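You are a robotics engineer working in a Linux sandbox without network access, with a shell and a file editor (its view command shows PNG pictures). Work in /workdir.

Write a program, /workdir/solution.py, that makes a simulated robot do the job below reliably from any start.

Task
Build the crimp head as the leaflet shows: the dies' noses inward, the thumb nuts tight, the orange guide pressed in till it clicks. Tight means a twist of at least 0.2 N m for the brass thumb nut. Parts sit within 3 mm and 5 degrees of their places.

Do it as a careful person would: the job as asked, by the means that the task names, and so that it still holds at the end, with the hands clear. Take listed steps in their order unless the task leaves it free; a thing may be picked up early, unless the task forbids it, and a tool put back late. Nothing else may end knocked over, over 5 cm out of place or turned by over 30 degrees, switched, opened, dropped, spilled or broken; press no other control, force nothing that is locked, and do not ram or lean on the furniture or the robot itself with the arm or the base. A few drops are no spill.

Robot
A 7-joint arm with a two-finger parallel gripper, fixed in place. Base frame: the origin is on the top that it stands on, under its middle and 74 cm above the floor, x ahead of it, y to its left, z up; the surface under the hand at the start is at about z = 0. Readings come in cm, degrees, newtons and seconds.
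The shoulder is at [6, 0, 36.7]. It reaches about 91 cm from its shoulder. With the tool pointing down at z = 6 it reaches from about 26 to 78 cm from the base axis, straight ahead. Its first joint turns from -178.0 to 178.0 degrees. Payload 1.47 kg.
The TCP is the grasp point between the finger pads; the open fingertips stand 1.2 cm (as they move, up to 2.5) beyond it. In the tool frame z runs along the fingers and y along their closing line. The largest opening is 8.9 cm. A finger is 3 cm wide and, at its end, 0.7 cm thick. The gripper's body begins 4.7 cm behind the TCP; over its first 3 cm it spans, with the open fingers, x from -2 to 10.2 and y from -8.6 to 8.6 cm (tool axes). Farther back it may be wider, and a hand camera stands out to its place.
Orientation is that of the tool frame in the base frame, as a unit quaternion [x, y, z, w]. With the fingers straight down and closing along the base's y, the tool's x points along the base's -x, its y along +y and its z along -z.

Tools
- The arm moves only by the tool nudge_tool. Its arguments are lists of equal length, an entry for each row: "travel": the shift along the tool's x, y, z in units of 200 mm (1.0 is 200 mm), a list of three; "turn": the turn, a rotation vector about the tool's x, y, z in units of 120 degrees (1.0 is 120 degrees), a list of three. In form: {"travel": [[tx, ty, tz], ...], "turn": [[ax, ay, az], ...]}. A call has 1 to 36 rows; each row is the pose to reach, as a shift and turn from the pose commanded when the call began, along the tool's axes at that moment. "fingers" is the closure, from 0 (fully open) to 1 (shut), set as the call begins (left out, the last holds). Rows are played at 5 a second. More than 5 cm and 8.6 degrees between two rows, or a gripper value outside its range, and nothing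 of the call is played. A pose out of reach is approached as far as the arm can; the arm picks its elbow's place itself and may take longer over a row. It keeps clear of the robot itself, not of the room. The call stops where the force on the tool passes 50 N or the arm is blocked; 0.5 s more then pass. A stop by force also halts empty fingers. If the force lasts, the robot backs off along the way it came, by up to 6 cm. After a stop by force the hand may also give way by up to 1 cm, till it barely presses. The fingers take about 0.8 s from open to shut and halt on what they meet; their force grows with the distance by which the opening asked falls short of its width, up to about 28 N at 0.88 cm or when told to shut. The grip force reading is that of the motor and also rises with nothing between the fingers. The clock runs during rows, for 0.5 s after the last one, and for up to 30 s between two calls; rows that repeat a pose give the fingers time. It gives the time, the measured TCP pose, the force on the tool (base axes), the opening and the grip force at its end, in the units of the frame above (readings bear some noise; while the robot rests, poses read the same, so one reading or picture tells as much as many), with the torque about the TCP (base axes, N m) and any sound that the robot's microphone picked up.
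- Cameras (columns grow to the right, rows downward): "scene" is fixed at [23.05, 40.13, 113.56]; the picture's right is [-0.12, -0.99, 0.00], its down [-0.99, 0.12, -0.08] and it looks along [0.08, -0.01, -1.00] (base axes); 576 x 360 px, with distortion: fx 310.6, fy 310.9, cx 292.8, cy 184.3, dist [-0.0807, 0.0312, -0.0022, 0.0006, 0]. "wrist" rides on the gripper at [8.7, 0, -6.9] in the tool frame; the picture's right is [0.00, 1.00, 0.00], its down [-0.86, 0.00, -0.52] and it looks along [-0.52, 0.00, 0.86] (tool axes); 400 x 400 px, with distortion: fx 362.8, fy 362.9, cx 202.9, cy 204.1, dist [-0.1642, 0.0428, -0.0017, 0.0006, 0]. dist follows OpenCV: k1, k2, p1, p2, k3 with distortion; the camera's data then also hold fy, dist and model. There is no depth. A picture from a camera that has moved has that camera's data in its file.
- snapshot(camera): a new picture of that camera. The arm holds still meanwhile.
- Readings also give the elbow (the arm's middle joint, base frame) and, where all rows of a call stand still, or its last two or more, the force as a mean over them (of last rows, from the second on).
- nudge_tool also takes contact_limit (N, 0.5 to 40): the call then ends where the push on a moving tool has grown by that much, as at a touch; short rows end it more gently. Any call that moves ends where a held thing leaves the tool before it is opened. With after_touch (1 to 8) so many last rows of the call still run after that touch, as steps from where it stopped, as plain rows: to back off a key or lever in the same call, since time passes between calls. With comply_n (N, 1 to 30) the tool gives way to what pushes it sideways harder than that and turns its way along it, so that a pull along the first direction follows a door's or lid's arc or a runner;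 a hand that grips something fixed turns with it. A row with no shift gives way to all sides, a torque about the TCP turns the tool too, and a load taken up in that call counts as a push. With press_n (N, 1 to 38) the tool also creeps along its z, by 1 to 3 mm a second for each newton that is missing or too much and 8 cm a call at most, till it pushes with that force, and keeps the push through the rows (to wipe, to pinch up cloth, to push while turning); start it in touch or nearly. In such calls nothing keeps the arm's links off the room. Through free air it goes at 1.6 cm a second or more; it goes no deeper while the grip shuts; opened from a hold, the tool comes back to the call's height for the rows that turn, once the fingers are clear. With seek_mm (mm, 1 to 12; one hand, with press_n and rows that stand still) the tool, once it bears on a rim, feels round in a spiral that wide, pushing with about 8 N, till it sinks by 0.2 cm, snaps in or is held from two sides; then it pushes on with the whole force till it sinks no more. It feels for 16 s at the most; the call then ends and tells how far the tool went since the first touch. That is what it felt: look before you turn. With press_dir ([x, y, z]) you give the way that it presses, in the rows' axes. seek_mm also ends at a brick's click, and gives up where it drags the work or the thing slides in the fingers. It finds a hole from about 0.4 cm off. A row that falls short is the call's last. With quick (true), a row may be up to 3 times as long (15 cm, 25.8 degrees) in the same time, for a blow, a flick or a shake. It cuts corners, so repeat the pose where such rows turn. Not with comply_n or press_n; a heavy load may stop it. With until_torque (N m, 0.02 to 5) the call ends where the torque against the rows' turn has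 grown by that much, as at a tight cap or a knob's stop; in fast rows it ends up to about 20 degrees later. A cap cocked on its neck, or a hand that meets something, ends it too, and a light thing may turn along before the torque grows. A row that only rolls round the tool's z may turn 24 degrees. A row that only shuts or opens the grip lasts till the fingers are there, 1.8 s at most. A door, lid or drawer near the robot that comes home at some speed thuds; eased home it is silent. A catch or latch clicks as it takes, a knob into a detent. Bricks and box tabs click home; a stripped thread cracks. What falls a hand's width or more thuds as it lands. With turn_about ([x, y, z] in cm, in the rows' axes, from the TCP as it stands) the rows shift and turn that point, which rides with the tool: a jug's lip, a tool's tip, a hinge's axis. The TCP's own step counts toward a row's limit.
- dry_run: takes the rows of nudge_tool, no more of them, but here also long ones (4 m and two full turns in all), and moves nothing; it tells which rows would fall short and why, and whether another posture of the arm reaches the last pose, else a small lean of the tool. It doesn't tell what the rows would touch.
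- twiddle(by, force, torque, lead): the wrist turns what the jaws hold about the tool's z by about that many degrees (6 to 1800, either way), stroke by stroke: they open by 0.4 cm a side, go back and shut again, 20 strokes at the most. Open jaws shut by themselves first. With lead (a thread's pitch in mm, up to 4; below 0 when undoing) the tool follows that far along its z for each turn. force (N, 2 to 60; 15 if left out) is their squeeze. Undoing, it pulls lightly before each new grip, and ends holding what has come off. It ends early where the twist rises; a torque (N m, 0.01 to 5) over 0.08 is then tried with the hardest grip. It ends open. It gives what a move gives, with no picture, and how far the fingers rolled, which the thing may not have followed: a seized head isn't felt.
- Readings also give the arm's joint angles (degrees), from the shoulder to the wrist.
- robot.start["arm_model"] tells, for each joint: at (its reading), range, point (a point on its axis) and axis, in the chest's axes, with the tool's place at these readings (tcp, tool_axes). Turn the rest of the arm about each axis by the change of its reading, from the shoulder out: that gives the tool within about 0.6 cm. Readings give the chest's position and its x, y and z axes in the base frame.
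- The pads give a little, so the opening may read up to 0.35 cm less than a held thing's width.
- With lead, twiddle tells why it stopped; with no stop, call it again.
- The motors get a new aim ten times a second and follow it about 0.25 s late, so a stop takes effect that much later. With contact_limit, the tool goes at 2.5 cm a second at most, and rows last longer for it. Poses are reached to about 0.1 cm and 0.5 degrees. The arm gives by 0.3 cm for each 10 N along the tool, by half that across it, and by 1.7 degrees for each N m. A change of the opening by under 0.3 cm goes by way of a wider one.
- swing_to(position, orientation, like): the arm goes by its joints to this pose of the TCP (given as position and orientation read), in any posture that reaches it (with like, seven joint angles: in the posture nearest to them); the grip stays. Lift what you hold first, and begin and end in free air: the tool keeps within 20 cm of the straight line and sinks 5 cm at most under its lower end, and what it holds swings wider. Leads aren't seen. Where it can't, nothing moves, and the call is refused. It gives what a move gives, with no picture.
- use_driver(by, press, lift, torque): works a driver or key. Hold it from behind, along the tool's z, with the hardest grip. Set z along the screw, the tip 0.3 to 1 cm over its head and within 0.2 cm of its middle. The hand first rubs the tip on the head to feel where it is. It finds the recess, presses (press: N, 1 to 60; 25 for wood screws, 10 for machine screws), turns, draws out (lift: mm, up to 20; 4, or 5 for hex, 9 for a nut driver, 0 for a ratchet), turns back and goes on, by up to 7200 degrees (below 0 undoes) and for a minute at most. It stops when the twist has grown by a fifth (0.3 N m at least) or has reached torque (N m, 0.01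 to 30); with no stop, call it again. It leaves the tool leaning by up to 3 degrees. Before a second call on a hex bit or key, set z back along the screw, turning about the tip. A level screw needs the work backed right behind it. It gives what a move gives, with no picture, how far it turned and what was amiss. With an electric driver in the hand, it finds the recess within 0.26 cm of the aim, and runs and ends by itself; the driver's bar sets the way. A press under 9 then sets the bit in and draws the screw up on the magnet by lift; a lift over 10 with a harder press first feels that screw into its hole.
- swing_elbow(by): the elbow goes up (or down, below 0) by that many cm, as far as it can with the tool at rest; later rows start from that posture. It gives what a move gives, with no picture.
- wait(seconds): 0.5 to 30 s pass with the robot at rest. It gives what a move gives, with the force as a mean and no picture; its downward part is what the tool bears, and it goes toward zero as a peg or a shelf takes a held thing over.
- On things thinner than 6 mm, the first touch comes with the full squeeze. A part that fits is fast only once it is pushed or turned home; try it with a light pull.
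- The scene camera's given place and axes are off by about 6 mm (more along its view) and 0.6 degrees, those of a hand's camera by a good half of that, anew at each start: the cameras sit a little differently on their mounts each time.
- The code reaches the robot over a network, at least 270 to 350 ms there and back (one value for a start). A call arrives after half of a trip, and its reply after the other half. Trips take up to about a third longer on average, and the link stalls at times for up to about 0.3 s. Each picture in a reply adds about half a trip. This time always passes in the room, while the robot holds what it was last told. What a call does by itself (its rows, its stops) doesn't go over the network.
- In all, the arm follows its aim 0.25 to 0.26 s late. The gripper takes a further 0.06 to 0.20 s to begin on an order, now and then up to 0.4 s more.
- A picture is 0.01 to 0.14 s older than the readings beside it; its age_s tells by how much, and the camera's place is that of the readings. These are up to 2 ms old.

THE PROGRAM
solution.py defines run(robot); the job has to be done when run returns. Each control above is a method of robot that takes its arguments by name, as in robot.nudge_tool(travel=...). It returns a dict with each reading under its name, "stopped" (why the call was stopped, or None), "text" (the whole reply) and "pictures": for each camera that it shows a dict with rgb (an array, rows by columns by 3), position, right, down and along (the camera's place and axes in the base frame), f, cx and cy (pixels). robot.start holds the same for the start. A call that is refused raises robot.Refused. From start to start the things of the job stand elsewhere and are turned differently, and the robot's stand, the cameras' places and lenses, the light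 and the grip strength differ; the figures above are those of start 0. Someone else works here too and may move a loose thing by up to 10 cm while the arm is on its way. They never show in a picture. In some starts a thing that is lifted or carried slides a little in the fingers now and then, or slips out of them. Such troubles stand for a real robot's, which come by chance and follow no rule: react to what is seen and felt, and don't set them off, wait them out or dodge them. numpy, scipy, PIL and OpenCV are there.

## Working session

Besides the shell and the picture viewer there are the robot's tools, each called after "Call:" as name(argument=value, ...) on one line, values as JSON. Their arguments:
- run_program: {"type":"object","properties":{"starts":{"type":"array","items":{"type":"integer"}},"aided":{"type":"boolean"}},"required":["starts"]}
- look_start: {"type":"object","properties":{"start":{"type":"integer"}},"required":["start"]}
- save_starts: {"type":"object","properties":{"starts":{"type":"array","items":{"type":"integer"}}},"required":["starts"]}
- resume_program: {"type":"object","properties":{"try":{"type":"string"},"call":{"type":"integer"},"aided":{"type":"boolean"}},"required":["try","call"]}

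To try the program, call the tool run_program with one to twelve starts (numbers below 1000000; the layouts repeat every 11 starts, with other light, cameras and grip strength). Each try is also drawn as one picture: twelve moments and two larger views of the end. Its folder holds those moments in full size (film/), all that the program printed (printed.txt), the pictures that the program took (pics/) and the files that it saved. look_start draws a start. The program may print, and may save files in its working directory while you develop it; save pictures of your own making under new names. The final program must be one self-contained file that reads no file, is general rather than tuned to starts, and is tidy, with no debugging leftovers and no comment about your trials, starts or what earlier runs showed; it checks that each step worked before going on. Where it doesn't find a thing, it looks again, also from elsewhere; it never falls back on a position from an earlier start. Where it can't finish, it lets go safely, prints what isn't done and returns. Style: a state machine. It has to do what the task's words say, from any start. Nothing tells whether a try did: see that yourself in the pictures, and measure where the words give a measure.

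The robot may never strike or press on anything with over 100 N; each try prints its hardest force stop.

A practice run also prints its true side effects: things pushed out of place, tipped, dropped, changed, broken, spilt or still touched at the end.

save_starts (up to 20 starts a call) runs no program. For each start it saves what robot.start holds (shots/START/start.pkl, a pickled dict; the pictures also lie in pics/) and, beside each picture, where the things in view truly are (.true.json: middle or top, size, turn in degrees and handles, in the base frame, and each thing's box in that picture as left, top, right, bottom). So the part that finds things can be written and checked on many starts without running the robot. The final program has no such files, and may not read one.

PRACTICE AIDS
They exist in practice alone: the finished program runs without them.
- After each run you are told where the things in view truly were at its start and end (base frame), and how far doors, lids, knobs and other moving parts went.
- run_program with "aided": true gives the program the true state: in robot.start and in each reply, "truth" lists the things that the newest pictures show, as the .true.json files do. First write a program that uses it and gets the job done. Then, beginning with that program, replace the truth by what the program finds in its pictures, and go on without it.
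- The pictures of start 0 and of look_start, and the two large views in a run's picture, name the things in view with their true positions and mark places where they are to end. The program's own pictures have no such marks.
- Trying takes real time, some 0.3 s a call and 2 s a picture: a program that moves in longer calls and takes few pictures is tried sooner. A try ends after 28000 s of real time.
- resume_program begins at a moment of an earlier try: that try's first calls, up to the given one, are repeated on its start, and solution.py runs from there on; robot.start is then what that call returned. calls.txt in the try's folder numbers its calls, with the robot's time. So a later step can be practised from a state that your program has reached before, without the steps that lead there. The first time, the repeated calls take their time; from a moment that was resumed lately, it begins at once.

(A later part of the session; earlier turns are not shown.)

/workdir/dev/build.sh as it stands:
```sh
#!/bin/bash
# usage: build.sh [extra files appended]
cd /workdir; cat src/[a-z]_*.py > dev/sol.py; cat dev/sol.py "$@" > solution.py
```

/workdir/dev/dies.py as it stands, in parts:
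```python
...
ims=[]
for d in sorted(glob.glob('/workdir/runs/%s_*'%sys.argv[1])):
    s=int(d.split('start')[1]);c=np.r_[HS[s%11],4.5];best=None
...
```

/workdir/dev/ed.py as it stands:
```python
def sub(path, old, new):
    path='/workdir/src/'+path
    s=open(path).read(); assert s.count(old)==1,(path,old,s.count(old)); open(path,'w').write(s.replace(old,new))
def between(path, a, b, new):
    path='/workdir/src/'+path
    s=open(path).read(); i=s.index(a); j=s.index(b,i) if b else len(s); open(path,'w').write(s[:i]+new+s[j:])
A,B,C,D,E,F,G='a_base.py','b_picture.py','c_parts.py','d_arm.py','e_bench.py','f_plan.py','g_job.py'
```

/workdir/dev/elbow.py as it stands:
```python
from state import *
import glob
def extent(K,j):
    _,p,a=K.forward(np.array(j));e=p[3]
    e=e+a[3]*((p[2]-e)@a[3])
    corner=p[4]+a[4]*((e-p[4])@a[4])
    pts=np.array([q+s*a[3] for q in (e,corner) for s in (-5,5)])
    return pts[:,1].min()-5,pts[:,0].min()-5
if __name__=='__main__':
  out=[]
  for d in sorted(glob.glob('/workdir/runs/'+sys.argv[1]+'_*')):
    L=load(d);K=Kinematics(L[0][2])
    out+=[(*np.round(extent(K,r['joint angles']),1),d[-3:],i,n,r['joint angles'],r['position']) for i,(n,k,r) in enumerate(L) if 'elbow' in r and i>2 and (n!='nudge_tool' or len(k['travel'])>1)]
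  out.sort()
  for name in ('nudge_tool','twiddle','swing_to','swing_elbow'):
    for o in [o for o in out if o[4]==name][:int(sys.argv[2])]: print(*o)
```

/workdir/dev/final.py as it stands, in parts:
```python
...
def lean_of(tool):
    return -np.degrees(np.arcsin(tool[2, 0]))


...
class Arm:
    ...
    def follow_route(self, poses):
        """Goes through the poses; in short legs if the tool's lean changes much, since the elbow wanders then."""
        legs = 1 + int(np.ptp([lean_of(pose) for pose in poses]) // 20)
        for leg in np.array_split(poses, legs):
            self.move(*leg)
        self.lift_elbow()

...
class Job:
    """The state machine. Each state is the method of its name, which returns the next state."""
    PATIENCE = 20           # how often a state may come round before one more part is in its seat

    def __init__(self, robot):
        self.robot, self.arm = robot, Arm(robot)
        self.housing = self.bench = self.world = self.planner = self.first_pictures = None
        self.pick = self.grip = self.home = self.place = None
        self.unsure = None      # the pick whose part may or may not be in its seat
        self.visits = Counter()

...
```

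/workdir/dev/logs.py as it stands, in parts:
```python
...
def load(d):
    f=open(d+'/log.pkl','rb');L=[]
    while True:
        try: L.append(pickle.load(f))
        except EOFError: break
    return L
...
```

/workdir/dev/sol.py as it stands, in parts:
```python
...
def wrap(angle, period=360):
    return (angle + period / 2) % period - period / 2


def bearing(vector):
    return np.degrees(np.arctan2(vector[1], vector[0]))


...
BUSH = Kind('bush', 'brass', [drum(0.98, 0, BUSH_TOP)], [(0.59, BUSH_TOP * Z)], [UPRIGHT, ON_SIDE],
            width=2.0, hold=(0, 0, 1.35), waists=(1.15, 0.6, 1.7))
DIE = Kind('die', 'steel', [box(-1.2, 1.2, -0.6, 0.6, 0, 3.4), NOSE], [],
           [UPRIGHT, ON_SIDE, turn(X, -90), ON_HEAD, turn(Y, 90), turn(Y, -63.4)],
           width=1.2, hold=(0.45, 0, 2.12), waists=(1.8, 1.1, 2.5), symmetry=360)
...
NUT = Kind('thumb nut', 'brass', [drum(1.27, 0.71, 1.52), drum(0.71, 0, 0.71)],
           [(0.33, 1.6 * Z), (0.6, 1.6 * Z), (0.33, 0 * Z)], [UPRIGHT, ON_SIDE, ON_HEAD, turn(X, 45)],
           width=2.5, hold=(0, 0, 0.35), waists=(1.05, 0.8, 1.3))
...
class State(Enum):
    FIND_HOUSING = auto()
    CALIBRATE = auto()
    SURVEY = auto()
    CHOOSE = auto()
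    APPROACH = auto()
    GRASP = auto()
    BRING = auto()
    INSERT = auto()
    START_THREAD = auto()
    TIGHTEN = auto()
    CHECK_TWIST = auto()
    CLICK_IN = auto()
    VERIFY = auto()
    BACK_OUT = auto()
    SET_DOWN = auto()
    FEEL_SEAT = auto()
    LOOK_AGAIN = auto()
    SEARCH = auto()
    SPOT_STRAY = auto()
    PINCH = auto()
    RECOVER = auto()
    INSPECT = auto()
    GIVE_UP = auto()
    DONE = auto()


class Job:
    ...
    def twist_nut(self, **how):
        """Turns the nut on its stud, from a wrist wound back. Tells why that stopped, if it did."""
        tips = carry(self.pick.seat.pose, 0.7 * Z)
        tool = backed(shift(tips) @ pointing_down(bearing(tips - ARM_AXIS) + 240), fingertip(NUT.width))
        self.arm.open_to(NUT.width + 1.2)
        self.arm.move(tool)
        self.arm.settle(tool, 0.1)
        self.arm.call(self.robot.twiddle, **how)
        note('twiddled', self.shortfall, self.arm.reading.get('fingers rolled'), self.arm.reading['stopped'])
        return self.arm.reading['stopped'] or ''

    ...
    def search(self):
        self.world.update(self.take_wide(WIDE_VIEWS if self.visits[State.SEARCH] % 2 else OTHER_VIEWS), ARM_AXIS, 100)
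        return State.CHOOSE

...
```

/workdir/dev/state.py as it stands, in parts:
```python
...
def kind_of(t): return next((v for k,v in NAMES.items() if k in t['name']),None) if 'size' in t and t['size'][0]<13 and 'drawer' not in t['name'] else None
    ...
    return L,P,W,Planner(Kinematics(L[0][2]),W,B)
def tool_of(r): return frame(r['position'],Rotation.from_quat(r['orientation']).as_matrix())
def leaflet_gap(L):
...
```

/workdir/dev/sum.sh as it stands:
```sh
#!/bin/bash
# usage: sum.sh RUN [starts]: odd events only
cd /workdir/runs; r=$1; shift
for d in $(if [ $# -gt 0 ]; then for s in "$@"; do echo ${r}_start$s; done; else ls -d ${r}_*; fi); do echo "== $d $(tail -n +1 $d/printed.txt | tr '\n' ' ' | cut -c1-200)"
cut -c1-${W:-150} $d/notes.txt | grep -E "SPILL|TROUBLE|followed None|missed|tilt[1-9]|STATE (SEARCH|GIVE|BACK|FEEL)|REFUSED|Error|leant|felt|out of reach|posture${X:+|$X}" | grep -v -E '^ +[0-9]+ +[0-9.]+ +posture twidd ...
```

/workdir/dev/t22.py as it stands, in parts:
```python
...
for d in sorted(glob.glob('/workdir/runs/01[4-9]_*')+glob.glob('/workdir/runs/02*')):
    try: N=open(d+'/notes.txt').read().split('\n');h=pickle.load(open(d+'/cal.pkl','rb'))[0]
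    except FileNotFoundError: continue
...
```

Call:
run_program(starts=[176,177,178,179,180,181,182,183,184,185,186,190], aided=true)

```text
start 176: the program ran to its end; ended at 1548 s after 408 calls; force stops 0; side effects: none; picture: runs/024_start176/film.png
truly, at the start (base frame, cm): brass nest bush middle [9.3, 46.9, 1.2], turned -53.0 degrees; crimp die middle [59.1, 43.0, 1.7], turned -167.0 degrees; crimp die middle [31.7, 42.3, 1.7], turned 179.0 degrees; crimp die middle [66.9, 39.5, 1.7], turned -27.0 degrees; crimp die middle [44.0, 41.6, 1.7], turned 104.0 degrees; crimp die middle [37.4, 39.6, 1.7], turned -161.0 degrees; crimp die middle [23.4, 16.9, 1.7], turned 21.0 degrees; blue head cover middle [10.1, 30.3, 1.1], turned 174.0 degrees; brass thumb nut middle [63.6, 19.7, 0.8], turned -109.0 degrees; brass thumb nut middle [22.1, 22.6, 0.8], turned -112.0 degrees; brass thumb nut middle [19.5, 42.7, 0.8], turned 85.0 degrees; orange sleeve guide middle [20.7, 34.2, 1.2], turned -44.0 degrees; leaflet middle [53.1, -9.7, 13.3], turned -163.0 degrees
truly, at the end (base frame, cm): blue head cover middle [35.1, 24.9, 6.8], turned -180.0 degrees; brass thumb nut middle [35.0, 19.8, 7.1], turned -112.0 degrees; brass thumb nut middle [39.5, 27.6, 7.1], turned -58.0 degrees; brass thumb nut middle [30.5, 27.6, 7.1], turned 115.0 degrees; orange sleeve guide middle [35.1, 24.9, 8.1], turned -59.0 degrees
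The crimp head is built.
calls 408 time 1547.5

start 177: the program ran to its end; ended at 1290 s after 376 calls; force stops 0; side effects: none; picture: runs/024_start177/film.png
truly, at the start (base frame, cm): brass nest bush middle [24.3, 14.9, 1.2], turned 161.0 degrees; crimp die middle [54.4, 19.6, 1.7], turned 115.0 degrees; crimp die middle [54.4, 11.1, 1.7], turned -175.0 degrees; crimp die middle [73.6, -14.5, 1.7], turned -143.0 degrees; crimp die middle [61.8, -14.8, 1.7], turned 60.0 degrees; crimp die middle [73.7, 10.3, 1.7], turned -63.0 degrees; crimp die middle [48.9, 18.4, 1.7], turned -11.0 degrees; blue head cover middle [24.3, -0.4, 1.1], turned 166.0 degrees; brass thumb nut middle [55.2, -6.6, 0.8], turned 125.0 degrees; brass thumb nut middle [51.7, -1.4, 0.8], turned -38.0 degrees; brass thumb nut middle [41.7, 15.1, 0.8], turned 97.0 degrees; orange sleeve guide middle [46.7, 10.6, 1.2], turned 37.0 degrees
truly, at the end (base frame, cm): blue head cover middle [40.0, 0.0, 6.8], turned -180.0 degrees; brass thumb nut middle [40.0, -5.2, 7.1], turned 113.0 degrees; brass thumb nut middle [35.5, 2.6, 7.1], turned 7.0 degrees; brass thumb nut middle [44.5, 2.6, 7.1], turned 164.0 degrees; orange sleeve guide middle [40.0, 0.0, 8.1], turned 111.0 degrees; leaflet middle [34.6, -24.6, 13.3], turned -177.0 degrees
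truly, parts that move: top tool cabinet drawer slides from 0 (shut) to 375 (open) mm: 0 at the start, 0 to 0 on the way, 0 at the end; second tool cabinet drawer slides from 0 (shut) to 375 (open) mm: 0 at the start, 0 to 0 on the way, 0 at the end
The crimp head is built.
calls 376 time 1290.0

start 178: the program ran to its end; ended at 2298 s after 792 calls; force stops 0; side effects: none; picture: runs/024_start178/film.png
truly, at the start (base frame, cm): brass nest bush middle [54.5, -4.4, 1.2], turned 55.0 degrees; crimp die middle [51.1, 17.5, 1.7], turned -94.0 degrees; crimp die middle [78.2, 13.5, 1.7], turned -114.0 degrees; crimp die middle [44.8, 17.0, 1.7], turned 4.0 degrees; crimp die middle [74.1, 19.4, 1.7], turned 57.0 degrees; crimp die middle [36.5, 17.4, 1.7], turned -129.0 degrees; crimp die middle [49.6, -5.7, 1.7], turned 6.0 degrees; blue head cover middle [20.2, 5.3, 1.1], turned -157.0 degrees; brass thumb nut middle [78.7, 24.6, 0.8], turned 89.0 degrees; brass thumb nut middle [43.8, -6.9, 0.8], turned 81.0 degrees; brass thumb nut middle [33.0, 25.0, 0.8], turned -135.0 degrees; orange sleeve guide middle [35.5, 0.7, 1.2], turned 161.0 degrees; leaflet middle [40.2, -26.0, 13.3], turned -164.0 degrees
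truly, at the end (base frame, cm): blue head cover middle [44.9, 5.0, 6.8], turned -180.0 degrees; brass thumb nut middle [40.4, 7.6, 7.1], turned -174.0 degrees; brass thumb nut middle [49.4, 7.6, 7.1], turned 32.0 degrees; brass thumb nut middle [44.9, -0.2, 7.1], turned -134.0 degrees; orange sleeve guide middle [44.9, 5.0, 8.1], turned -64.0 degrees; leaflet middle [40.2, -26.0, 13.3], turned -164.0 degrees
Recovering: the part has slipped out of the fingers
Recovering: the part has slipped out of the fingers
Recovering: the part has slipped out of the fingers
Recovering: the part has slipped out of the fingers
Recovering: the part has slipped out of the fingers
The crimp head is built.
calls 792 time 2297.4

start 179: the program ran to its end; ended at 1396 s after 400 calls; force stops 0; side effects: none; picture: runs/024_start179/film.png
truly, at the start (base frame, cm): brass nest bush middle [32.5, 49.1, 1.2], turned -79.0 degrees; crimp die middle [45.0, 59.1, 1.7], turned -13.0 degrees; crimp die middle [22.8, 41.3, 1.7], turned 2.0 degrees; crimp die middle [52.8, 57.9, 1.7], turned -121.0 degrees; crimp die middle [37.4, 39.2, 1.7], turned 69.0 degrees; crimp die middle [46.9, 64.1, 1.7], turned 65.0 degrees; crimp die middle [59.8, 34.1, 1.7], turned 94.0 degrees; blue head cover middle [23.4, 5.3, 1.1], turned -82.0 degrees; brass thumb nut middle [27.1, 44.3, 0.8], turned -21.0 degrees; brass thumb nut middle [52.3, 35.2, 0.8], turned -61.0 degrees; brass thumb nut middle [37.8, 51.2, 0.8], turned -3.0 degrees; orange sleeve guide middle [21.4, 22.0, 1.2], turned -29.0 degrees; leaflet middle [64.9, 17.0, 13.3], turned -142.0 degrees
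truly, at the end (base frame, cm): blue head cover middle [35.3, 28.2, 6.8], turned -15.0 degrees; brass thumb nut middle [30.2, 26.9, 7.1], turned 131.0 degrees; brass thumb nut middle [38.9, 24.5, 7.1], turned 5.0 degrees; brass thumb nut middle [36.6, 33.2, 7.1], turned 152.0 degrees; orange sleeve guide middle [35.3, 28.2, 8.1], turned -44.0 degrees; leaflet middle [64.9, 17.0, 13.3], turned -142.0 degrees
The crimp head is built.
calls 400 time 1395.8

start 180: the program ran to its end; ended at 2004 s after 621 calls; force stops 0; side effects: none; picture: runs/024_start180/film.png
truly, at the start (base frame, cm): brass nest bush middle [32.2, 3.5, 1.2], turned -92.0 degrees; crimp die middle [59.5, 28.7, 1.7], turned 108.0 degrees; crimp die middle [76.9, 30.3, 1.7], turned 10.0 degrees; crimp die middle [42.4, -3.1, 1.7], turned 134.0 degrees; crimp die middle [77.8, 11.9, 1.7], turned -149.0 degrees; crimp die middle [71.0, 1.1, 1.7], turned -5.0 degrees; crimp die middle [64.5, -4.9, 1.7], turned 108.0 degrees; blue head cover middle [20.8, 12.1, 1.1], turned 175.0 degrees; brass thumb nut middle [60.9, 5.4, 0.8], turned -103.0 degrees; brass thumb nut middle [71.6, 26.5, 0.8], turned 64.0 degrees; brass thumb nut middle [50.4, 25.1, 0.8], turned 122.0 degrees; orange sleeve guide middle [32.0, 18.3, 1.2], turned -175.0 degrees; leaflet middle [32.5, -19.8, 13.3], turned -172.0 degrees
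truly, at the end (base frame, cm): blue head cover middle [44.8, 10.0, 6.8], turned -180.0 degrees; brass thumb nut middle [40.4, 12.6, 7.1], turned -110.0 degrees; brass thumb nut middle [44.9, 4.8, 7.1], turned -149.0 degrees; brass thumb nut middle [49.4, 12.6, 7.1], turned -172.0 degrees; orange sleeve guide middle [44.8, 10.0, 8.1], turned 169.0 degrees; leaflet middle [32.5, -19.8, 13.3], turned -172.0 degrees
Recovering: the part has slipped out of the fingers
Recovering: the part has slipped out of the fingers
The crimp head is built.
calls 621 time 2004.0

start 181: the program ran to its end; ended at 1433 s after 439 calls; force stops 0; side effects: none; picture: runs/024_start181/film.png
truly, at the start (base frame, cm): brass nest bush middle [48.9, 31.4, 1.2], turned 144.0 degrees; crimp die middle [54.7, 12.0, 1.7], turned 78.0 degrees; crimp die middle [43.8, 33.5, 1.7], turned 15.0 degrees; crimp die middle [26.9, 24.5, 1.7], turned 144.0 degrees; crimp die middle [41.9, 38.5, 1.7], turned -3.0 degrees; crimp die middle [56.8, 35.1, 1.7], turned 64.0 degrees; crimp die middle [30.0, 9.9, 1.7], turned 169.0 degrees; blue head cover middle [19.0, 9.7, 1.1], turned -179.0 degrees; brass thumb nut middle [33.1, 40.0, 0.8], turned 164.0 degrees; brass thumb nut middle [71.1, 39.4, 0.8], turned -61.0 degrees; brass thumb nut middle [73.5, 33.0, 0.8], turned -60.0 degrees; orange sleeve guide middle [30.2, 33.8, 1.2], turned -136.0 degrees
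truly, at the end (base frame, cm): blue head cover middle [39.9, 20.0, 6.8], turned 180.0 degrees; brass thumb nut middle [44.5, 22.6, 7.1], turned -62.0 degrees; brass thumb nut middle [35.5, 22.6, 7.1], turned 9.0 degrees; brass thumb nut middle [40.0, 14.8, 7.1], turned -149.0 degrees; orange sleeve guide middle [39.9, 20.0, 8.1], turned -136.0 degrees; leaflet middle [49.7, -4.5, 13.3], turned -175.0 degrees
Recovering: the part has slipped out of the fingers
The crimp head is built.
calls 439 time 1433.1

start 182: the program ran to its end; ended at 1499 s after 360 calls; force stops 0; side effects: none; picture: runs/024_start182/film.png
truly, at the start (base frame, cm): brass nest bush middle [33.7, 30.8, 1.2], turned -87.0 degrees; crimp die middle [60.3, 27.7, 1.7], turned 61.0 degrees; crimp die middle [65.9, 26.2, 1.7], turned -179.0 degrees; crimp die middle [52.3, 23.7, 1.7], turned 76.0 degrees; crimp die middle [36.3, -6.3, 1.7], turned 65.0 degrees; crimp die middle [39.6, 21.8, 1.7], turned 35.0 degrees; crimp die middle [32.8, 20.1, 1.7], turned 173.0 degrees; blue head cover middle [21.5, 8.4, 1.1], turned -167.0 degrees; brass thumb nut middle [42.7, -7.2, 0.8], turned 102.0 degrees; brass thumb nut middle [21.3, 29.0, 0.8], turned -133.0 degrees; brass thumb nut middle [61.3, -2.3, 0.8], turned 91.0 degrees; orange sleeve guide middle [45.2, 22.7, 1.2], turned -83.0 degrees; leaflet middle [40.8, -22.1, 13.3], turned -175.0 degrees
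truly, at the end (base frame, cm): blue head cover middle [39.9, 10.0, 6.8], turned 180.0 degrees; brass thumb nut middle [40.0, 4.8, 7.1], turned 71.0 degrees; brass thumb nut middle [35.5, 12.6, 7.1], turned -100.0 degrees; brass thumb nut middle [44.5, 12.6, 7.1], turned 90.0 degrees; orange sleeve guide middle [39.9, 10.0, 8.1], turned -83.0 degrees; leaflet middle [40.8, -22.1, 13.3], turned -175.0 degrees
The crimp head is built.
calls 360 time 1498.7

start 183: the program ran to its end; ended at 2072 s after 661 calls; force stops 0; side effects: none; picture: runs/024_start183/film.png
truly, at the start (base frame, cm): brass nest bush middle [37.0, 31.8, 1.2], turned 148.0 degrees; crimp die middle [45.4, 40.1, 1.7], turned -169.0 degrees; crimp die middle [25.5, 30.6, 1.7], turned -79.0 degrees; crimp die middle [62.3, 33.5, 1.7], turned -107.0 degrees; crimp die middle [44.3, 5.1, 1.7], turned 81.0 degrees; crimp die middle [63.4, 41.6, 1.7], turned 43.0 degrees; crimp die middle [60.5, 6.3, 1.7], turned 140.0 degrees; blue head cover middle [10.3, 28.8, 1.1], turned -144.0 degrees; brass thumb nut middle [56.6, 35.7, 0.8], turned 98.0 degrees; brass thumb nut middle [53.3, 41.7, 0.8], turned -28.0 degrees; brass thumb nut middle [69.2, 37.4, 0.8], turned -100.0 degrees; orange sleeve guide middle [47.3, 17.9, 1.2], turned -131.0 degrees; leaflet middle [40.5, -9.4, 13.3], turned 176.0 degrees; motor oil bottle middle [89.0, -10.0, 33.2], turned -170.0 degrees
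truly, at the end (base frame, cm): blue head cover middle [35.0, 20.0, 6.8], turned -180.0 degrees; brass thumb nut middle [35.0, 14.8, 7.1], turned -173.0 degrees; brass thumb nut middle [30.5, 22.6, 7.1], turned 0.0 degrees; brass thumb nut middle [39.5, 22.6, 7.1], turned -3.0 degrees; orange sleeve guide middle [35.0, 20.0, 8.1], turned -116.0 degrees; leaflet middle [40.5, -9.4, 13.3], turned 176.0 degrees
Recovering: the part has slipped out of the fingers
Recovering: the part has slipped out of the fingers
Recovering: the part has slipped out of the fingers
Recovering: the part has slipped out of the fingers
The crimp head is built.
calls 661 time 2071.6

start 184: the program ran to its end; ended at 1224 s after 393 calls; force stops 0; side effects: none; picture: runs/024_start184/film.png
truly, at the start (base frame, cm): brass nest bush middle [33.0, 34.5, 1.2], turned 119.0 degrees; crimp die middle [57.2, 42.1, 1.7], turned -9.0 degrees; crimp die middle [32.6, 42.0, 1.7], turned 150.0 degrees; crimp die middle [24.7, 30.9, 1.7], turned 75.0 degrees; crimp die middle [47.3, 22.9, 1.7], turned -8.0 degrees; crimp die middle [54.0, 32.7, 1.7], turned -50.0 degrees; crimp die middle [53.9, 21.4, 1.7], turned 177.0 degrees; blue head cover middle [26.8, 2.6, 1.1], turned 42.0 degrees; brass thumb nut middle [52.9, 52.8, 0.8], turned -44.0 degrees; brass thumb nut middle [27.7, 37.2, 0.8], turned -55.0 degrees; brass thumb nut middle [16.3, 19.6, 0.8], turned -116.0 degrees; orange sleeve guide middle [18.2, 11.7, 1.2], turned -46.0 degrees
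truly, at the end (base frame, cm): blue head cover middle [35.4, 21.2, 6.8], turned 104.0 degrees; brass thumb nut middle [36.7, 26.3, 7.1], turned -114.0 degrees; brass thumb nut middle [39.0, 17.6, 7.1], turned 81.0 degrees; brass thumb nut middle [30.3, 19.9, 7.1], turned -69.0 degrees; orange sleeve guide middle [35.4, 21.2, 8.1], turned -16.0 degrees; leaflet middle [54.8, -3.5, 13.3], turned -142.0 degrees
The crimp head is built.
calls 393 time 1223.6

start 185: the program ran to its end; ended at 1403 s after 412 calls; force stops 0; side effects: none; picture: runs/024_start185/film.png
truly, at the start (base frame, cm): brass nest bush middle [47.5, 14.3, 1.2], turned 13.0 degrees; crimp die middle [73.4, 34.7, 1.7], turned -169.0 degrees; crimp die middle [40.4, 14.9, 1.7], turned 118.0 degrees; crimp die middle [46.4, 34.6, 1.7], turned -102.0 degrees; crimp die middle [46.8, 44.5, 1.7], turned 60.0 degrees; crimp die middle [67.9, 39.0, 1.7], turned -123.0 degrees; crimp die middle [28.8, 15.9, 1.7], turned -161.0 degrees; blue head cover middle [15.3, 30.6, 1.1], turned -153.0 degrees; brass thumb nut middle [51.8, 14.5, 0.8], turned 84.0 degrees; brass thumb nut middle [70.1, 44.7, 0.8], turned 48.0 degrees; brass thumb nut middle [38.1, 42.5, 0.8], turned -137.0 degrees; orange sleeve guide middle [2.8, 28.9, 1.2], turned -98.0 degrees
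truly, at the end (base frame, cm): blue head cover middle [40.0, 25.0, 6.8], turned -179.0 degrees; brass thumb nut middle [44.5, 27.6, 7.1], turned 81.0 degrees; brass thumb nut middle [40.0, 19.8, 7.1], turned 123.0 degrees; brass thumb nut middle [35.5, 27.6, 7.1], turned -48.0 degrees; orange sleeve guide middle [40.0, 25.0, 8.1], turned -128.0 degrees; leaflet middle [44.1, -0.6, 13.3], turned 174.0 degrees
The crimp head is built.
calls 412 time 1402.9

start 186: the program ran to its end; ended at 1344 s after 451 calls; force stops 0; side effects: none; picture: runs/024_start186/film.png
truly, at the start (base frame, cm): brass nest bush middle [52.5, 9.6, 1.2], turned -99.0 degrees; crimp die middle [37.7, 37.2, 1.7], turned 106.0 degrees; crimp die middle [72.5, 7.4, 1.7], turned 28.0 degrees; crimp die middle [24.2, 23.6, 1.7], turned -139.0 degrees; crimp die middle [46.2, 39.6, 1.7], turned 1.0 degrees; crimp die middle [39.9, 4.9, 1.7], turned 6.0 degrees; crimp die middle [48.7, 6.2, 1.7], turned 4.0 degrees; blue head cover middle [19.1, 12.2, 1.1], turned -165.0 degrees; brass thumb nut middle [47.2, 33.6, 0.8], turned -39.0 degrees; brass thumb nut middle [32.5, 11.0, 0.8], turned 75.0 degrees; brass thumb nut middle [28.4, 36.1, 0.8], turned -59.0 degrees; orange sleeve guide middle [38.8, 29.3, 1.2], turned 73.0 degrees; leaflet middle [46.1, -10.7, 13.3], turned -179.0 degrees
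truly, at the end (base frame, cm): blue head cover middle [40.0, 20.0, 6.8], turned -179.0 degrees; brass thumb nut middle [44.5, 22.6, 7.1], turned 24.0 degrees; brass thumb nut middle [35.5, 22.6, 7.1], turned 106.0 degrees; brass thumb nut middle [40.0, 14.8, 7.1], turned 16.0 degrees; orange sleeve guide middle [40.0, 20.0, 8.1], turned 14.0 degrees; leaflet middle [46.1, -10.7, 13.3], turned -179.0 degrees
truly, parts that move: top tool cabinet drawer slides from 0 (shut) to 375 (open) mm: 0 at the start, 0 to 0 on the way, 0 at the end
Recovering: the part has slipped out of the fingers
The crimp head is built.
calls 451 time 1343.4

start 190: the program ran to its end; ended at 1308 s after 436 calls; force stops 0; side effects: none; picture: runs/024_start190/film.png
truly, at the start (base frame, cm): brass nest bush middle [32.5, 49.1, 1.2], turned -79.0 degrees; crimp die middle [44.9, 59.1, 1.7], turned -13.0 degrees; crimp die middle [22.8, 41.3, 1.7], turned 2.0 degrees; crimp die middle [52.8, 57.9, 1.7], turned -121.0 degrees; crimp die middle [37.4, 39.3, 1.7], turned 69.0 degrees; crimp die middle [46.9, 64.1, 1.7], turned 65.0 degrees; crimp die middle [59.8, 34.1, 1.7], turned 94.0 degrees; blue head cover middle [23.4, 5.3, 1.1], turned -82.0 degrees; brass thumb nut middle [27.1, 44.3, 0.8], turned -21.0 degrees; brass thumb nut middle [52.3, 35.2, 0.8], turned -61.0 degrees; brass thumb nut middle [37.8, 51.2, 0.8], turned -3.0 degrees; orange sleeve guide middle [21.4, 22.0, 1.2], turned -29.0 degrees; leaflet middle [64.9, 17.1, 13.3], turned -142.0 degrees
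truly, at the end (base frame, cm): blue head cover middle [35.3, 28.2, 6.8], turned -15.0 degrees; brass thumb nut middle [36.6, 33.2, 7.1], turned 42.0 degrees; brass thumb nut middle [38.9, 24.5, 7.1], turned 2.0 degrees; brass thumb nut middle [30.2, 26.9, 7.1], turned 53.0 degrees; orange sleeve guide middle [35.3, 28.2, 8.1], turned -44.0 degrees; leaflet middle [64.9, 17.1, 13.3], turned -142.0 degrees
Recovering: the part has slipped out of the fingers
Recovering: the part has slipped out of the fingers
The crimp head is built.
calls 436 time 1307.8
```

```bash
cd /workdir/dev && cat > audit.py <<'E'
from state import *
import glob,collections,re
for d in sorted(glob.glob('/workdir/runs/%s_*'%sys.argv[1])):
    L=load(d);h=pickle.load(open(d+'/cal.pkl','rb'))[0];N=open(d+'/notes.txt').read().split('\n')
    T=[t for t in L[-1][2].get('truth',[])] or [t for x in L[-4:] for t in x[2].get('truth',[])]
    c=next(t['centre'] for t in T if kind_of(t) is BUSH)
    dies={tuple(t['centre']):t for t in T if kind_of(t) is DIE}.values()
    err=[(abs(np.linalg.norm(np.subtract(t['centre'],c)[:2])-2.38),abs(wrap(t['yaw']-bearing(np.subtract(t['centre'],c)))),t['tilt'],abs(t['centre'][2]-3.9)) for t in dies]
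    v=collections.Counter();worst=('',0)
    for l in N:
        if ' STATE ' in l:
            s=l.split()[-1];v[s]+=1
            if v[s]>worst[1]: worst=(s,v[s])
        m=re.search(r' sits .* ([\d.]+) (-?[\d.]+)$',l)
        if m and float(m[1])>.35 and abs(float(m[2]))<.2: v.clear()
    heard=collections.Counter(w.strip() for x in L for w in str(x[2].get('heard') or '').split(',') if w.strip())
    tw=[l.split()[4] for l,p in zip(N[1:],N) if 'twiddled' in l and float(l.split()[4])<100]
    st=collections.Counter(l.split()[-1] for l in N if ' STATE ' in l)
    print(d[-3:],len(err),np.max(err,0),'bush',next(t['tilt'] for t in T if kind_of(t) is BUSH),worst,dict(heard),'leaf %.1f'%leaflet_gap(L)[0][0],'tw',*tw,{k:st[k] for k in ('BACK_OUT','FEEL_SEAT','SEARCH','PINCH') if st[k]},'leant'*any('leant' in l for l in N))
E
python audit.py 024; python elbow.py 024 2 | head -2; cd ..; N=30 W=140 dev/sum.sh 024 178 183 | grep -v -E "swing_elbow|posture" | cut -c1-140
```

```text
176 6 [0.  1.3 0.  0. ] bush 0 ('TIGHTEN', 5) {'snap': 1} leaf 9.5 tw 22.00 2.00 2.00 {} 
177 6 [0.1 1.  0.  0. ] bush 0 ('TIGHTEN', 4) {'snap': 1} leaf 2.4 tw 1.00 2.00 2.00 {} 
178 6 [0.1 2.4 0.  0. ] bush 0 ('CHOOSE', 14) {'snap': 1} leaf 2.6 tw 21.00 1.00 21.00 {'SEARCH': 3, 'PINCH': 3} 
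179 6 [0.  1.9 0.  0. ] bush 0 ('TIGHTEN', 5) {'snap': 1} leaf 4.7 tw 18.00 22.00 90.00 2.00 {} 
180 6 [0.1 2.4 0.  0. ] bush 0 ('CHOOSE', 7) {'snap': 1} leaf 3.9 tw 23.00 21.00 50.00 {'SEARCH': 2} 
181 6 [0. 1. 0. 0.] bush 0 ('TIGHTEN', 4) {'snap': 1} leaf 3.1 tw 21.00 15.00 88.00 2.00 1.00 {'SEARCH': 1} 
182 6 [0.  0.3 0.  0. ] bush 0 ('TIGHTEN', 5) {'snap': 1} leaf 3.4 tw 90.00 2.00 17.00 2.00 {} 
183 6 [0. 1. 0. 0.] bush 0 ('CHOOSE', 11) {'snap': 1} leaf 1.9 tw 1.00 28.00 22.00 {'SEARCH': 1, 'PINCH': 1} 
184 6 [0.1 2.7 0.  0. ] bush 0 ('TIGHTEN', 3) {'snap': 1} leaf 5.2 tw 90.00 2.00 17.00 2.00 {} 
185 6 [0.  0.3 0.  0. ] bush 0 ('TIGHTEN', 4) {'snap': 1} leaf 3.2 tw 17.00 1.00 2.00 {} 
186 6 [0. 1. 0. 0.] bush 0 ('CHOOSE', 5) {'snap': 1} leaf 2.9 tw 22.00 22.00 2.00 {} 
190 6 [0.1 1.9 0.  0. ] bush 0 ('TIGHTEN', 4) {'snap': 1} leaf 1.7 tw 21.00 11.00 21.00 {} 
-26.9 24.8 178 349 nudge_tool [-40.2, 71.7, 55.1, 104.2, -52.0, 20.5, -37.1] [64.55, 19.63, 7.07]
-18.8 24.6 178 151 nudge_tool [-20.3, 48.5, 20.7, 92.7, -22.7, 42.9, 13.4] [66.47, -3.08, 7.66]
== 024_start178 Recovering: the part has slipped out of the fingers Recovering: the part has slipped out of the fingers Recovering: the part
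 196  331.5 TROUBLE Dropped('the part has slipped out of the fingers')
 210  355.4 STATE SEARCH
 246  455.9 TROUBLE Dropped('the part has slipped out of the fingers')
 260  479.5 STATE SEARCH
 271  507.2 pick <die m0.62 at [74.93 13.31  0.63] tilt90 roll-167 lean30>-60 w3.6 c16.9 bench>
 276  550.3 missed 5.01 [-0.08  0.03 -1.04]
 310  626.4 missed 0.00
 325  654.9 STATE SEARCH
 340  692.3 pick <die m0.83 at [76.93 13.19  0.63] tilt90 roll7 lean-35>-35 w3.6 c15.6 bench>
 368  781.8 pick <die m0.80 at [65.01 20.89  0.63] tilt90 roll129 lean30>-60 w3.6 c7.0 bench>
 380  816.4 TROUBLE Dropped('the part has slipped out of the fingers')
 394  839.5 pick <die m0.67 at [63.39 17.43  0.63] tilt90 roll-12 lean-5>-5 w3.6 c17.5 bench>
 401  862.5 missed 4.28 [-0.03  0.18 -0.9 ]
 415  884.0 pick <die m0.70 at [63.36 17.45  0.63] tilt90 roll78 lean5>5 w3.4 c17.9 bench>
 421  909.2 missed 4.96 [-0.02  0.18 -0.88]
 475 1013.8 pick <die m0.80 at [45.16 19.21  0.63] tilt90 roll-89 lean30>-60 w3.6 c7.9 bench>
 538 1147.5 TROUBLE Dropped('the part has slipped out of the fingers')
 691 1978.5 TROUBLE Dropped('the part has slipped out of the fingers')
 706 2004.1 pick <thumb nut m0.75 at [39.69 13.34  1.07] tilt45 roll-65 lean25>-20 w2.5 c5.2 bench>
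== 024_start183 Recovering: the part has slipped out of the fingers Recovering: the part has slipped out of the fingers Recovering: the part
  79  139.4 TROUBLE Dropped('the part has slipped out of the fingers')
 203  377.1 pick <die m0.77 at [46.88 34.15  0.66] tilt90 roll19 lean0>0 w3.6 c13.4 bench>
 233  433.4 pick <die m0.76 at [41.06 35.03  0.66] tilt90 roll-129 lean30>-60 w3.6 c7.1 bench>
 246  472.4 TROUBLE Dropped('the part has slipped out of the fingers')
 260  496.1 pick <die m0.74 at [41.09 35.    0.66] tilt90 roll-128 lean30>-60 w3.6 c7.2 bench>
 273  535.5 TROUBLE Dropped('the part has slipped out of the fingers')
 287  559.2 pick <die m0.75 at [41.55 35.1   0.66] tilt90 roll-128 lean30>-60 w3.6 c7.2 bench>
 292  580.3 followed None
 305  603.5 pick <die m0.74 at [33.26 34.43  0.66] tilt90 roll-120 lean30>-60 w3.6 c8.0 bench>
 315  642.7 TROUBLE Dropped('the part has slipped out of the fingers')
 329  666.2 STATE SEARCH
 344  696.4 pick <die m0.65 at [45.   22.21  0.66] tilt90 roll62 lean-10>-10 w3.4 c18.2 bench>
 401  829.9 pick <die m0.74 at [53.3  11.42  0.66] tilt90 roll32 lean0>0 w3.4 c13.4 bench>
 429  893.9 pick <die m0.77 at [48.99 10.95  0.66] tilt90 roll10 lean30>-60 w3.6 c6.0 bench>
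```

```bash
cd /workdir/dev && cat > t27.py <<'E'
from state import *
import glob
for d in sorted(glob.glob('/workdir/runs/%s_*'%sys.argv[1])):
    L=load(d);o=[]
    def nut(r,p): return min((t for t in r['truth'] if kind_of(t) is NUT),key=lambda t:np.linalg.norm(np.subtract(t['centre'],p)[:2]))
    for i,(n,k,r) in enumerate(L):
        if n=='twiddle' and r['stopped'] or n=='twiddle' and k['by']==90:
            a,b=nut(L[i-1][2],r['position']),nut(r,r['position'])
            o.append(('T%.0f' %r['fingers rolled'] if k['by']>90 else 'c%.0f/%.0f%s|'%(r['fingers rolled'],wrap(a['yaw']-b['yaw']),'' if r['stopped'] else '!')))
    print(d[-3:],*o)
E
python t27.py 024; python t27.py 023;python - <<'E'
from state import *
L=load('/workdir/runs/024_start190')
for i,(n,k,r) in enumerate(L):
    if n=='twiddle' and k['by']==90: print(i,[l for l in r['text'].split('\n') if l.startswith(('stopped','fingers','strokes','hardest','torque'))])
L=load('/workdir/runs/024_start178')
for i in range(343,353): print(i,L[i][0],len(L[i][1].get('travel',[])),L[i][2].get('position'),L[i][2].get('elbow'),L[i][2].get('joint angles'))
E
```

```text
176 T839 T274 c22/0| c2/0| T661 c2/0|
177 T263 c1/0| T351 c2/0| T946 c2/0|
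178 c21/0| T303 c1/0| T864 c21/0|
179 T946 c18/0| T1020 c22/0| T637 c90/1!| T454 c2/0|
180 T839 T273 c23/0| T890 T865 c21/0| T839 T273 c50/1|
181 T21 c15/0| T88 c2/0| T827 c1/0|
182 T839 T469 c90/0!| c2/0| T659 c17/1| T866 T711 T711 c2/0|
183 T900 T720 c1/0| T274 c28/0| T659 c22/0|
184 T839 c90/0!| T303 c2/0| T953 c17/0| T340 c2/0|
185 T580 c17/0| T351 c1/1| T406 c2/0|
186 T829 c22/0| T829 c22/0| T535 c2/0|
190 T828 c21/0| T326 c11/0| T829 c21/0|
164 T839 c18/0| c2/0| T1045 c18/1|
165 T45 c2/0| T872 c1/0| T853 c15/0|
166 T509 c2/0| T339 c2/0| T17 c16/0|
167 T340 c2/1| T927 c2/1| T854 c2/1|
168
169 T537 c0/0| T383 c1/0| T445 c1/0|
170 T325 c16/0| T866 c2/0| T1034 c2/0|
171 T595 c1/0| T38 c1/0| T853 c2/0|
172 c90/0!| c11/0| T839 T842 T273 c77/1| c2/0|
173 T1019 c22/0| T659 c21/0| T249 c16/0|
174 T351 c2/1| T865 c22/0| T880 c2/0|
175 c1/0| T288 c2/1| T994 c11/0|
328 ['torque: [0.03, 0.0, 0.02]', 'fingers rolled: 21.0', 'strokes: 2', 'stopped: the twist at the wrist rose to the torque asked for']
365 ['torque: [0.06, 0.0, -0.01]', 'fingers rolled: 11.0', 'strokes: 2', 'stopped: the twist at the wrist rose to the torque asked for']
400 ['torque: [0.02, -0.01, -0.01]', 'fingers rolled: 21.0', 'strokes: 2', 'stopped: the twist at the wrist rose to the torque asked for']
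343 nudge_tool 1 [73.8, 13.06, 7.31] [31.67, 7.22, 50.14] [17.9, 52.9, -10.0, 100.3, -16.0, -7.7, 26.8]
344 snapshot 0 None None None
345 nudge_tool 12 [75.59, 12.98, 3.14] [33.43, 6.94, 46.2] [16.4, 61.5, -9.1, 91.6, -15.2, -7.7, 26.3]
346 nudge_tool 2 [75.56, 13.12, 3.06] [33.24, 7.35, 46.22] [16.7, 61.7, -9.3, 91.5, -15.1, -7.8, 26.5]
347 nudge_tool 1 [75.54, 13.2, 3.08] [33.15, 7.58, 45.84] [17.5, 61.7, -10.1, 91.6, -14.8, -7.8, 26.7]
348 snapshot 0 None None None
349 nudge_tool 17 [64.55, 19.63, 7.07] [30.98, -15.46, 43.2] [-40.2, 71.7, 55.1, 104.2, -52.0, 20.5, -37.1]
350 swing_elbow 0 [64.61, 19.64, 7.12] [30.66, 1.76, 53.71] [1.0, 45.7, 14.6, 103.4, 58.0, 23.2, -112.6]
351 snapshot 0 None None None
352 nudge_tool 7 [64.52, 19.59, 3.72] [31.7, 1.4, 51.39] [0.4, 50.9, 15.6, 100.8, 58.4, 21.5, -114.6]
```

```bash
cd /workdir/dev && python - <<'E'
from ed import *
sub(D,'''        """Goes through the poses; in short legs if the tool's lean changes much, since the elbow wanders then."""
        legs = 1 + int(np.ptp([lean_of(pose) for pose in poses]) // 20)
        for leg in np.array_split(poses, legs):
''','''        """Goes through the poses; in short legs if the tool turns while it leans, since the elbow wanders then."""
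        leaning = max(abs(lean_of(pose)) for pose in poses) > 12
        turning = sum(map(angle_between, poses, poses[1:]))
        for leg in np.array_split(poses, 1 + int(turning // 25) if leaning else 1):
''')
sub(G,'PATIENCE = 20 ','PATIENCE = 36 ')
E
./final.sh; cd ..; dev/build.sh; cp dev/final.py solution.py; cp -r src dev/src_v5; python -c "import solution"; grep -n "#" solution.py | grep -v -- "-----" | cut -c1-150; grep -n -E "open\(|pickle|truth|print\(" solution.py | cut -c1-140
```

```text
lines 2009 longest 120 over120 0 False
176:# The housing, in a frame on the bench under its middle with x along a slot.
195:    rings: list             # (radius, centre) of the round edges on its end faces
196:    rests: list             # the attitudes in which it can lie
197:    width: float            # between the pads
198:    hold: tuple             # where the fingertips go when it is taken to its seat
199:    waists: tuple           # the heights at which it can be held when it is only moved or turned over
200:    symmetry: float = 0     # after how many degrees about z it looks the same; 0 if it is round
243:# The robot's own stand and camera pole, in the base frame.
248:# The gripper, in the tool frame.
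1235:MARGIN = 11             # how far from the bench's edge a part that falls is likely to stay on it
1569:TWIST, TIGHT = 0.35, 0.22       # N m: what a nut is given, and what it must then be felt to bear
1570:THREAD_PITCH = 1.0              # mm
1571:# Views of the housing: the tool's yaw against the outward direction, the distance and the pitch.
1573:# Views of the bench: the target's reach and its azimuth against the housing's, the distance and the pitch.
1609:    PATIENCE = 36           # how often a state may come round before one more part is in its seat
1615:        self.unsure = None      # the pick whose part may or may not be in its seat
1643:    # ---- getting to know the bench
1712:    # ---- fetching a part
1834:    # ---- fitting it
1914:    # ---- troubles
1982:    # ---- the end
1627:                print(f'Recovering: {trouble}')
1989:        print(f'Fitted, but not seen to sit right: {", ".join(doubtful)}' if doubtful else 'The crimp head is built.')
2001:            print('The hand could not be taken clear.')
2004:        print(f'Not fitted: {listed}' if self.world else 'Nothing is fitted: the housing was not found.')
```

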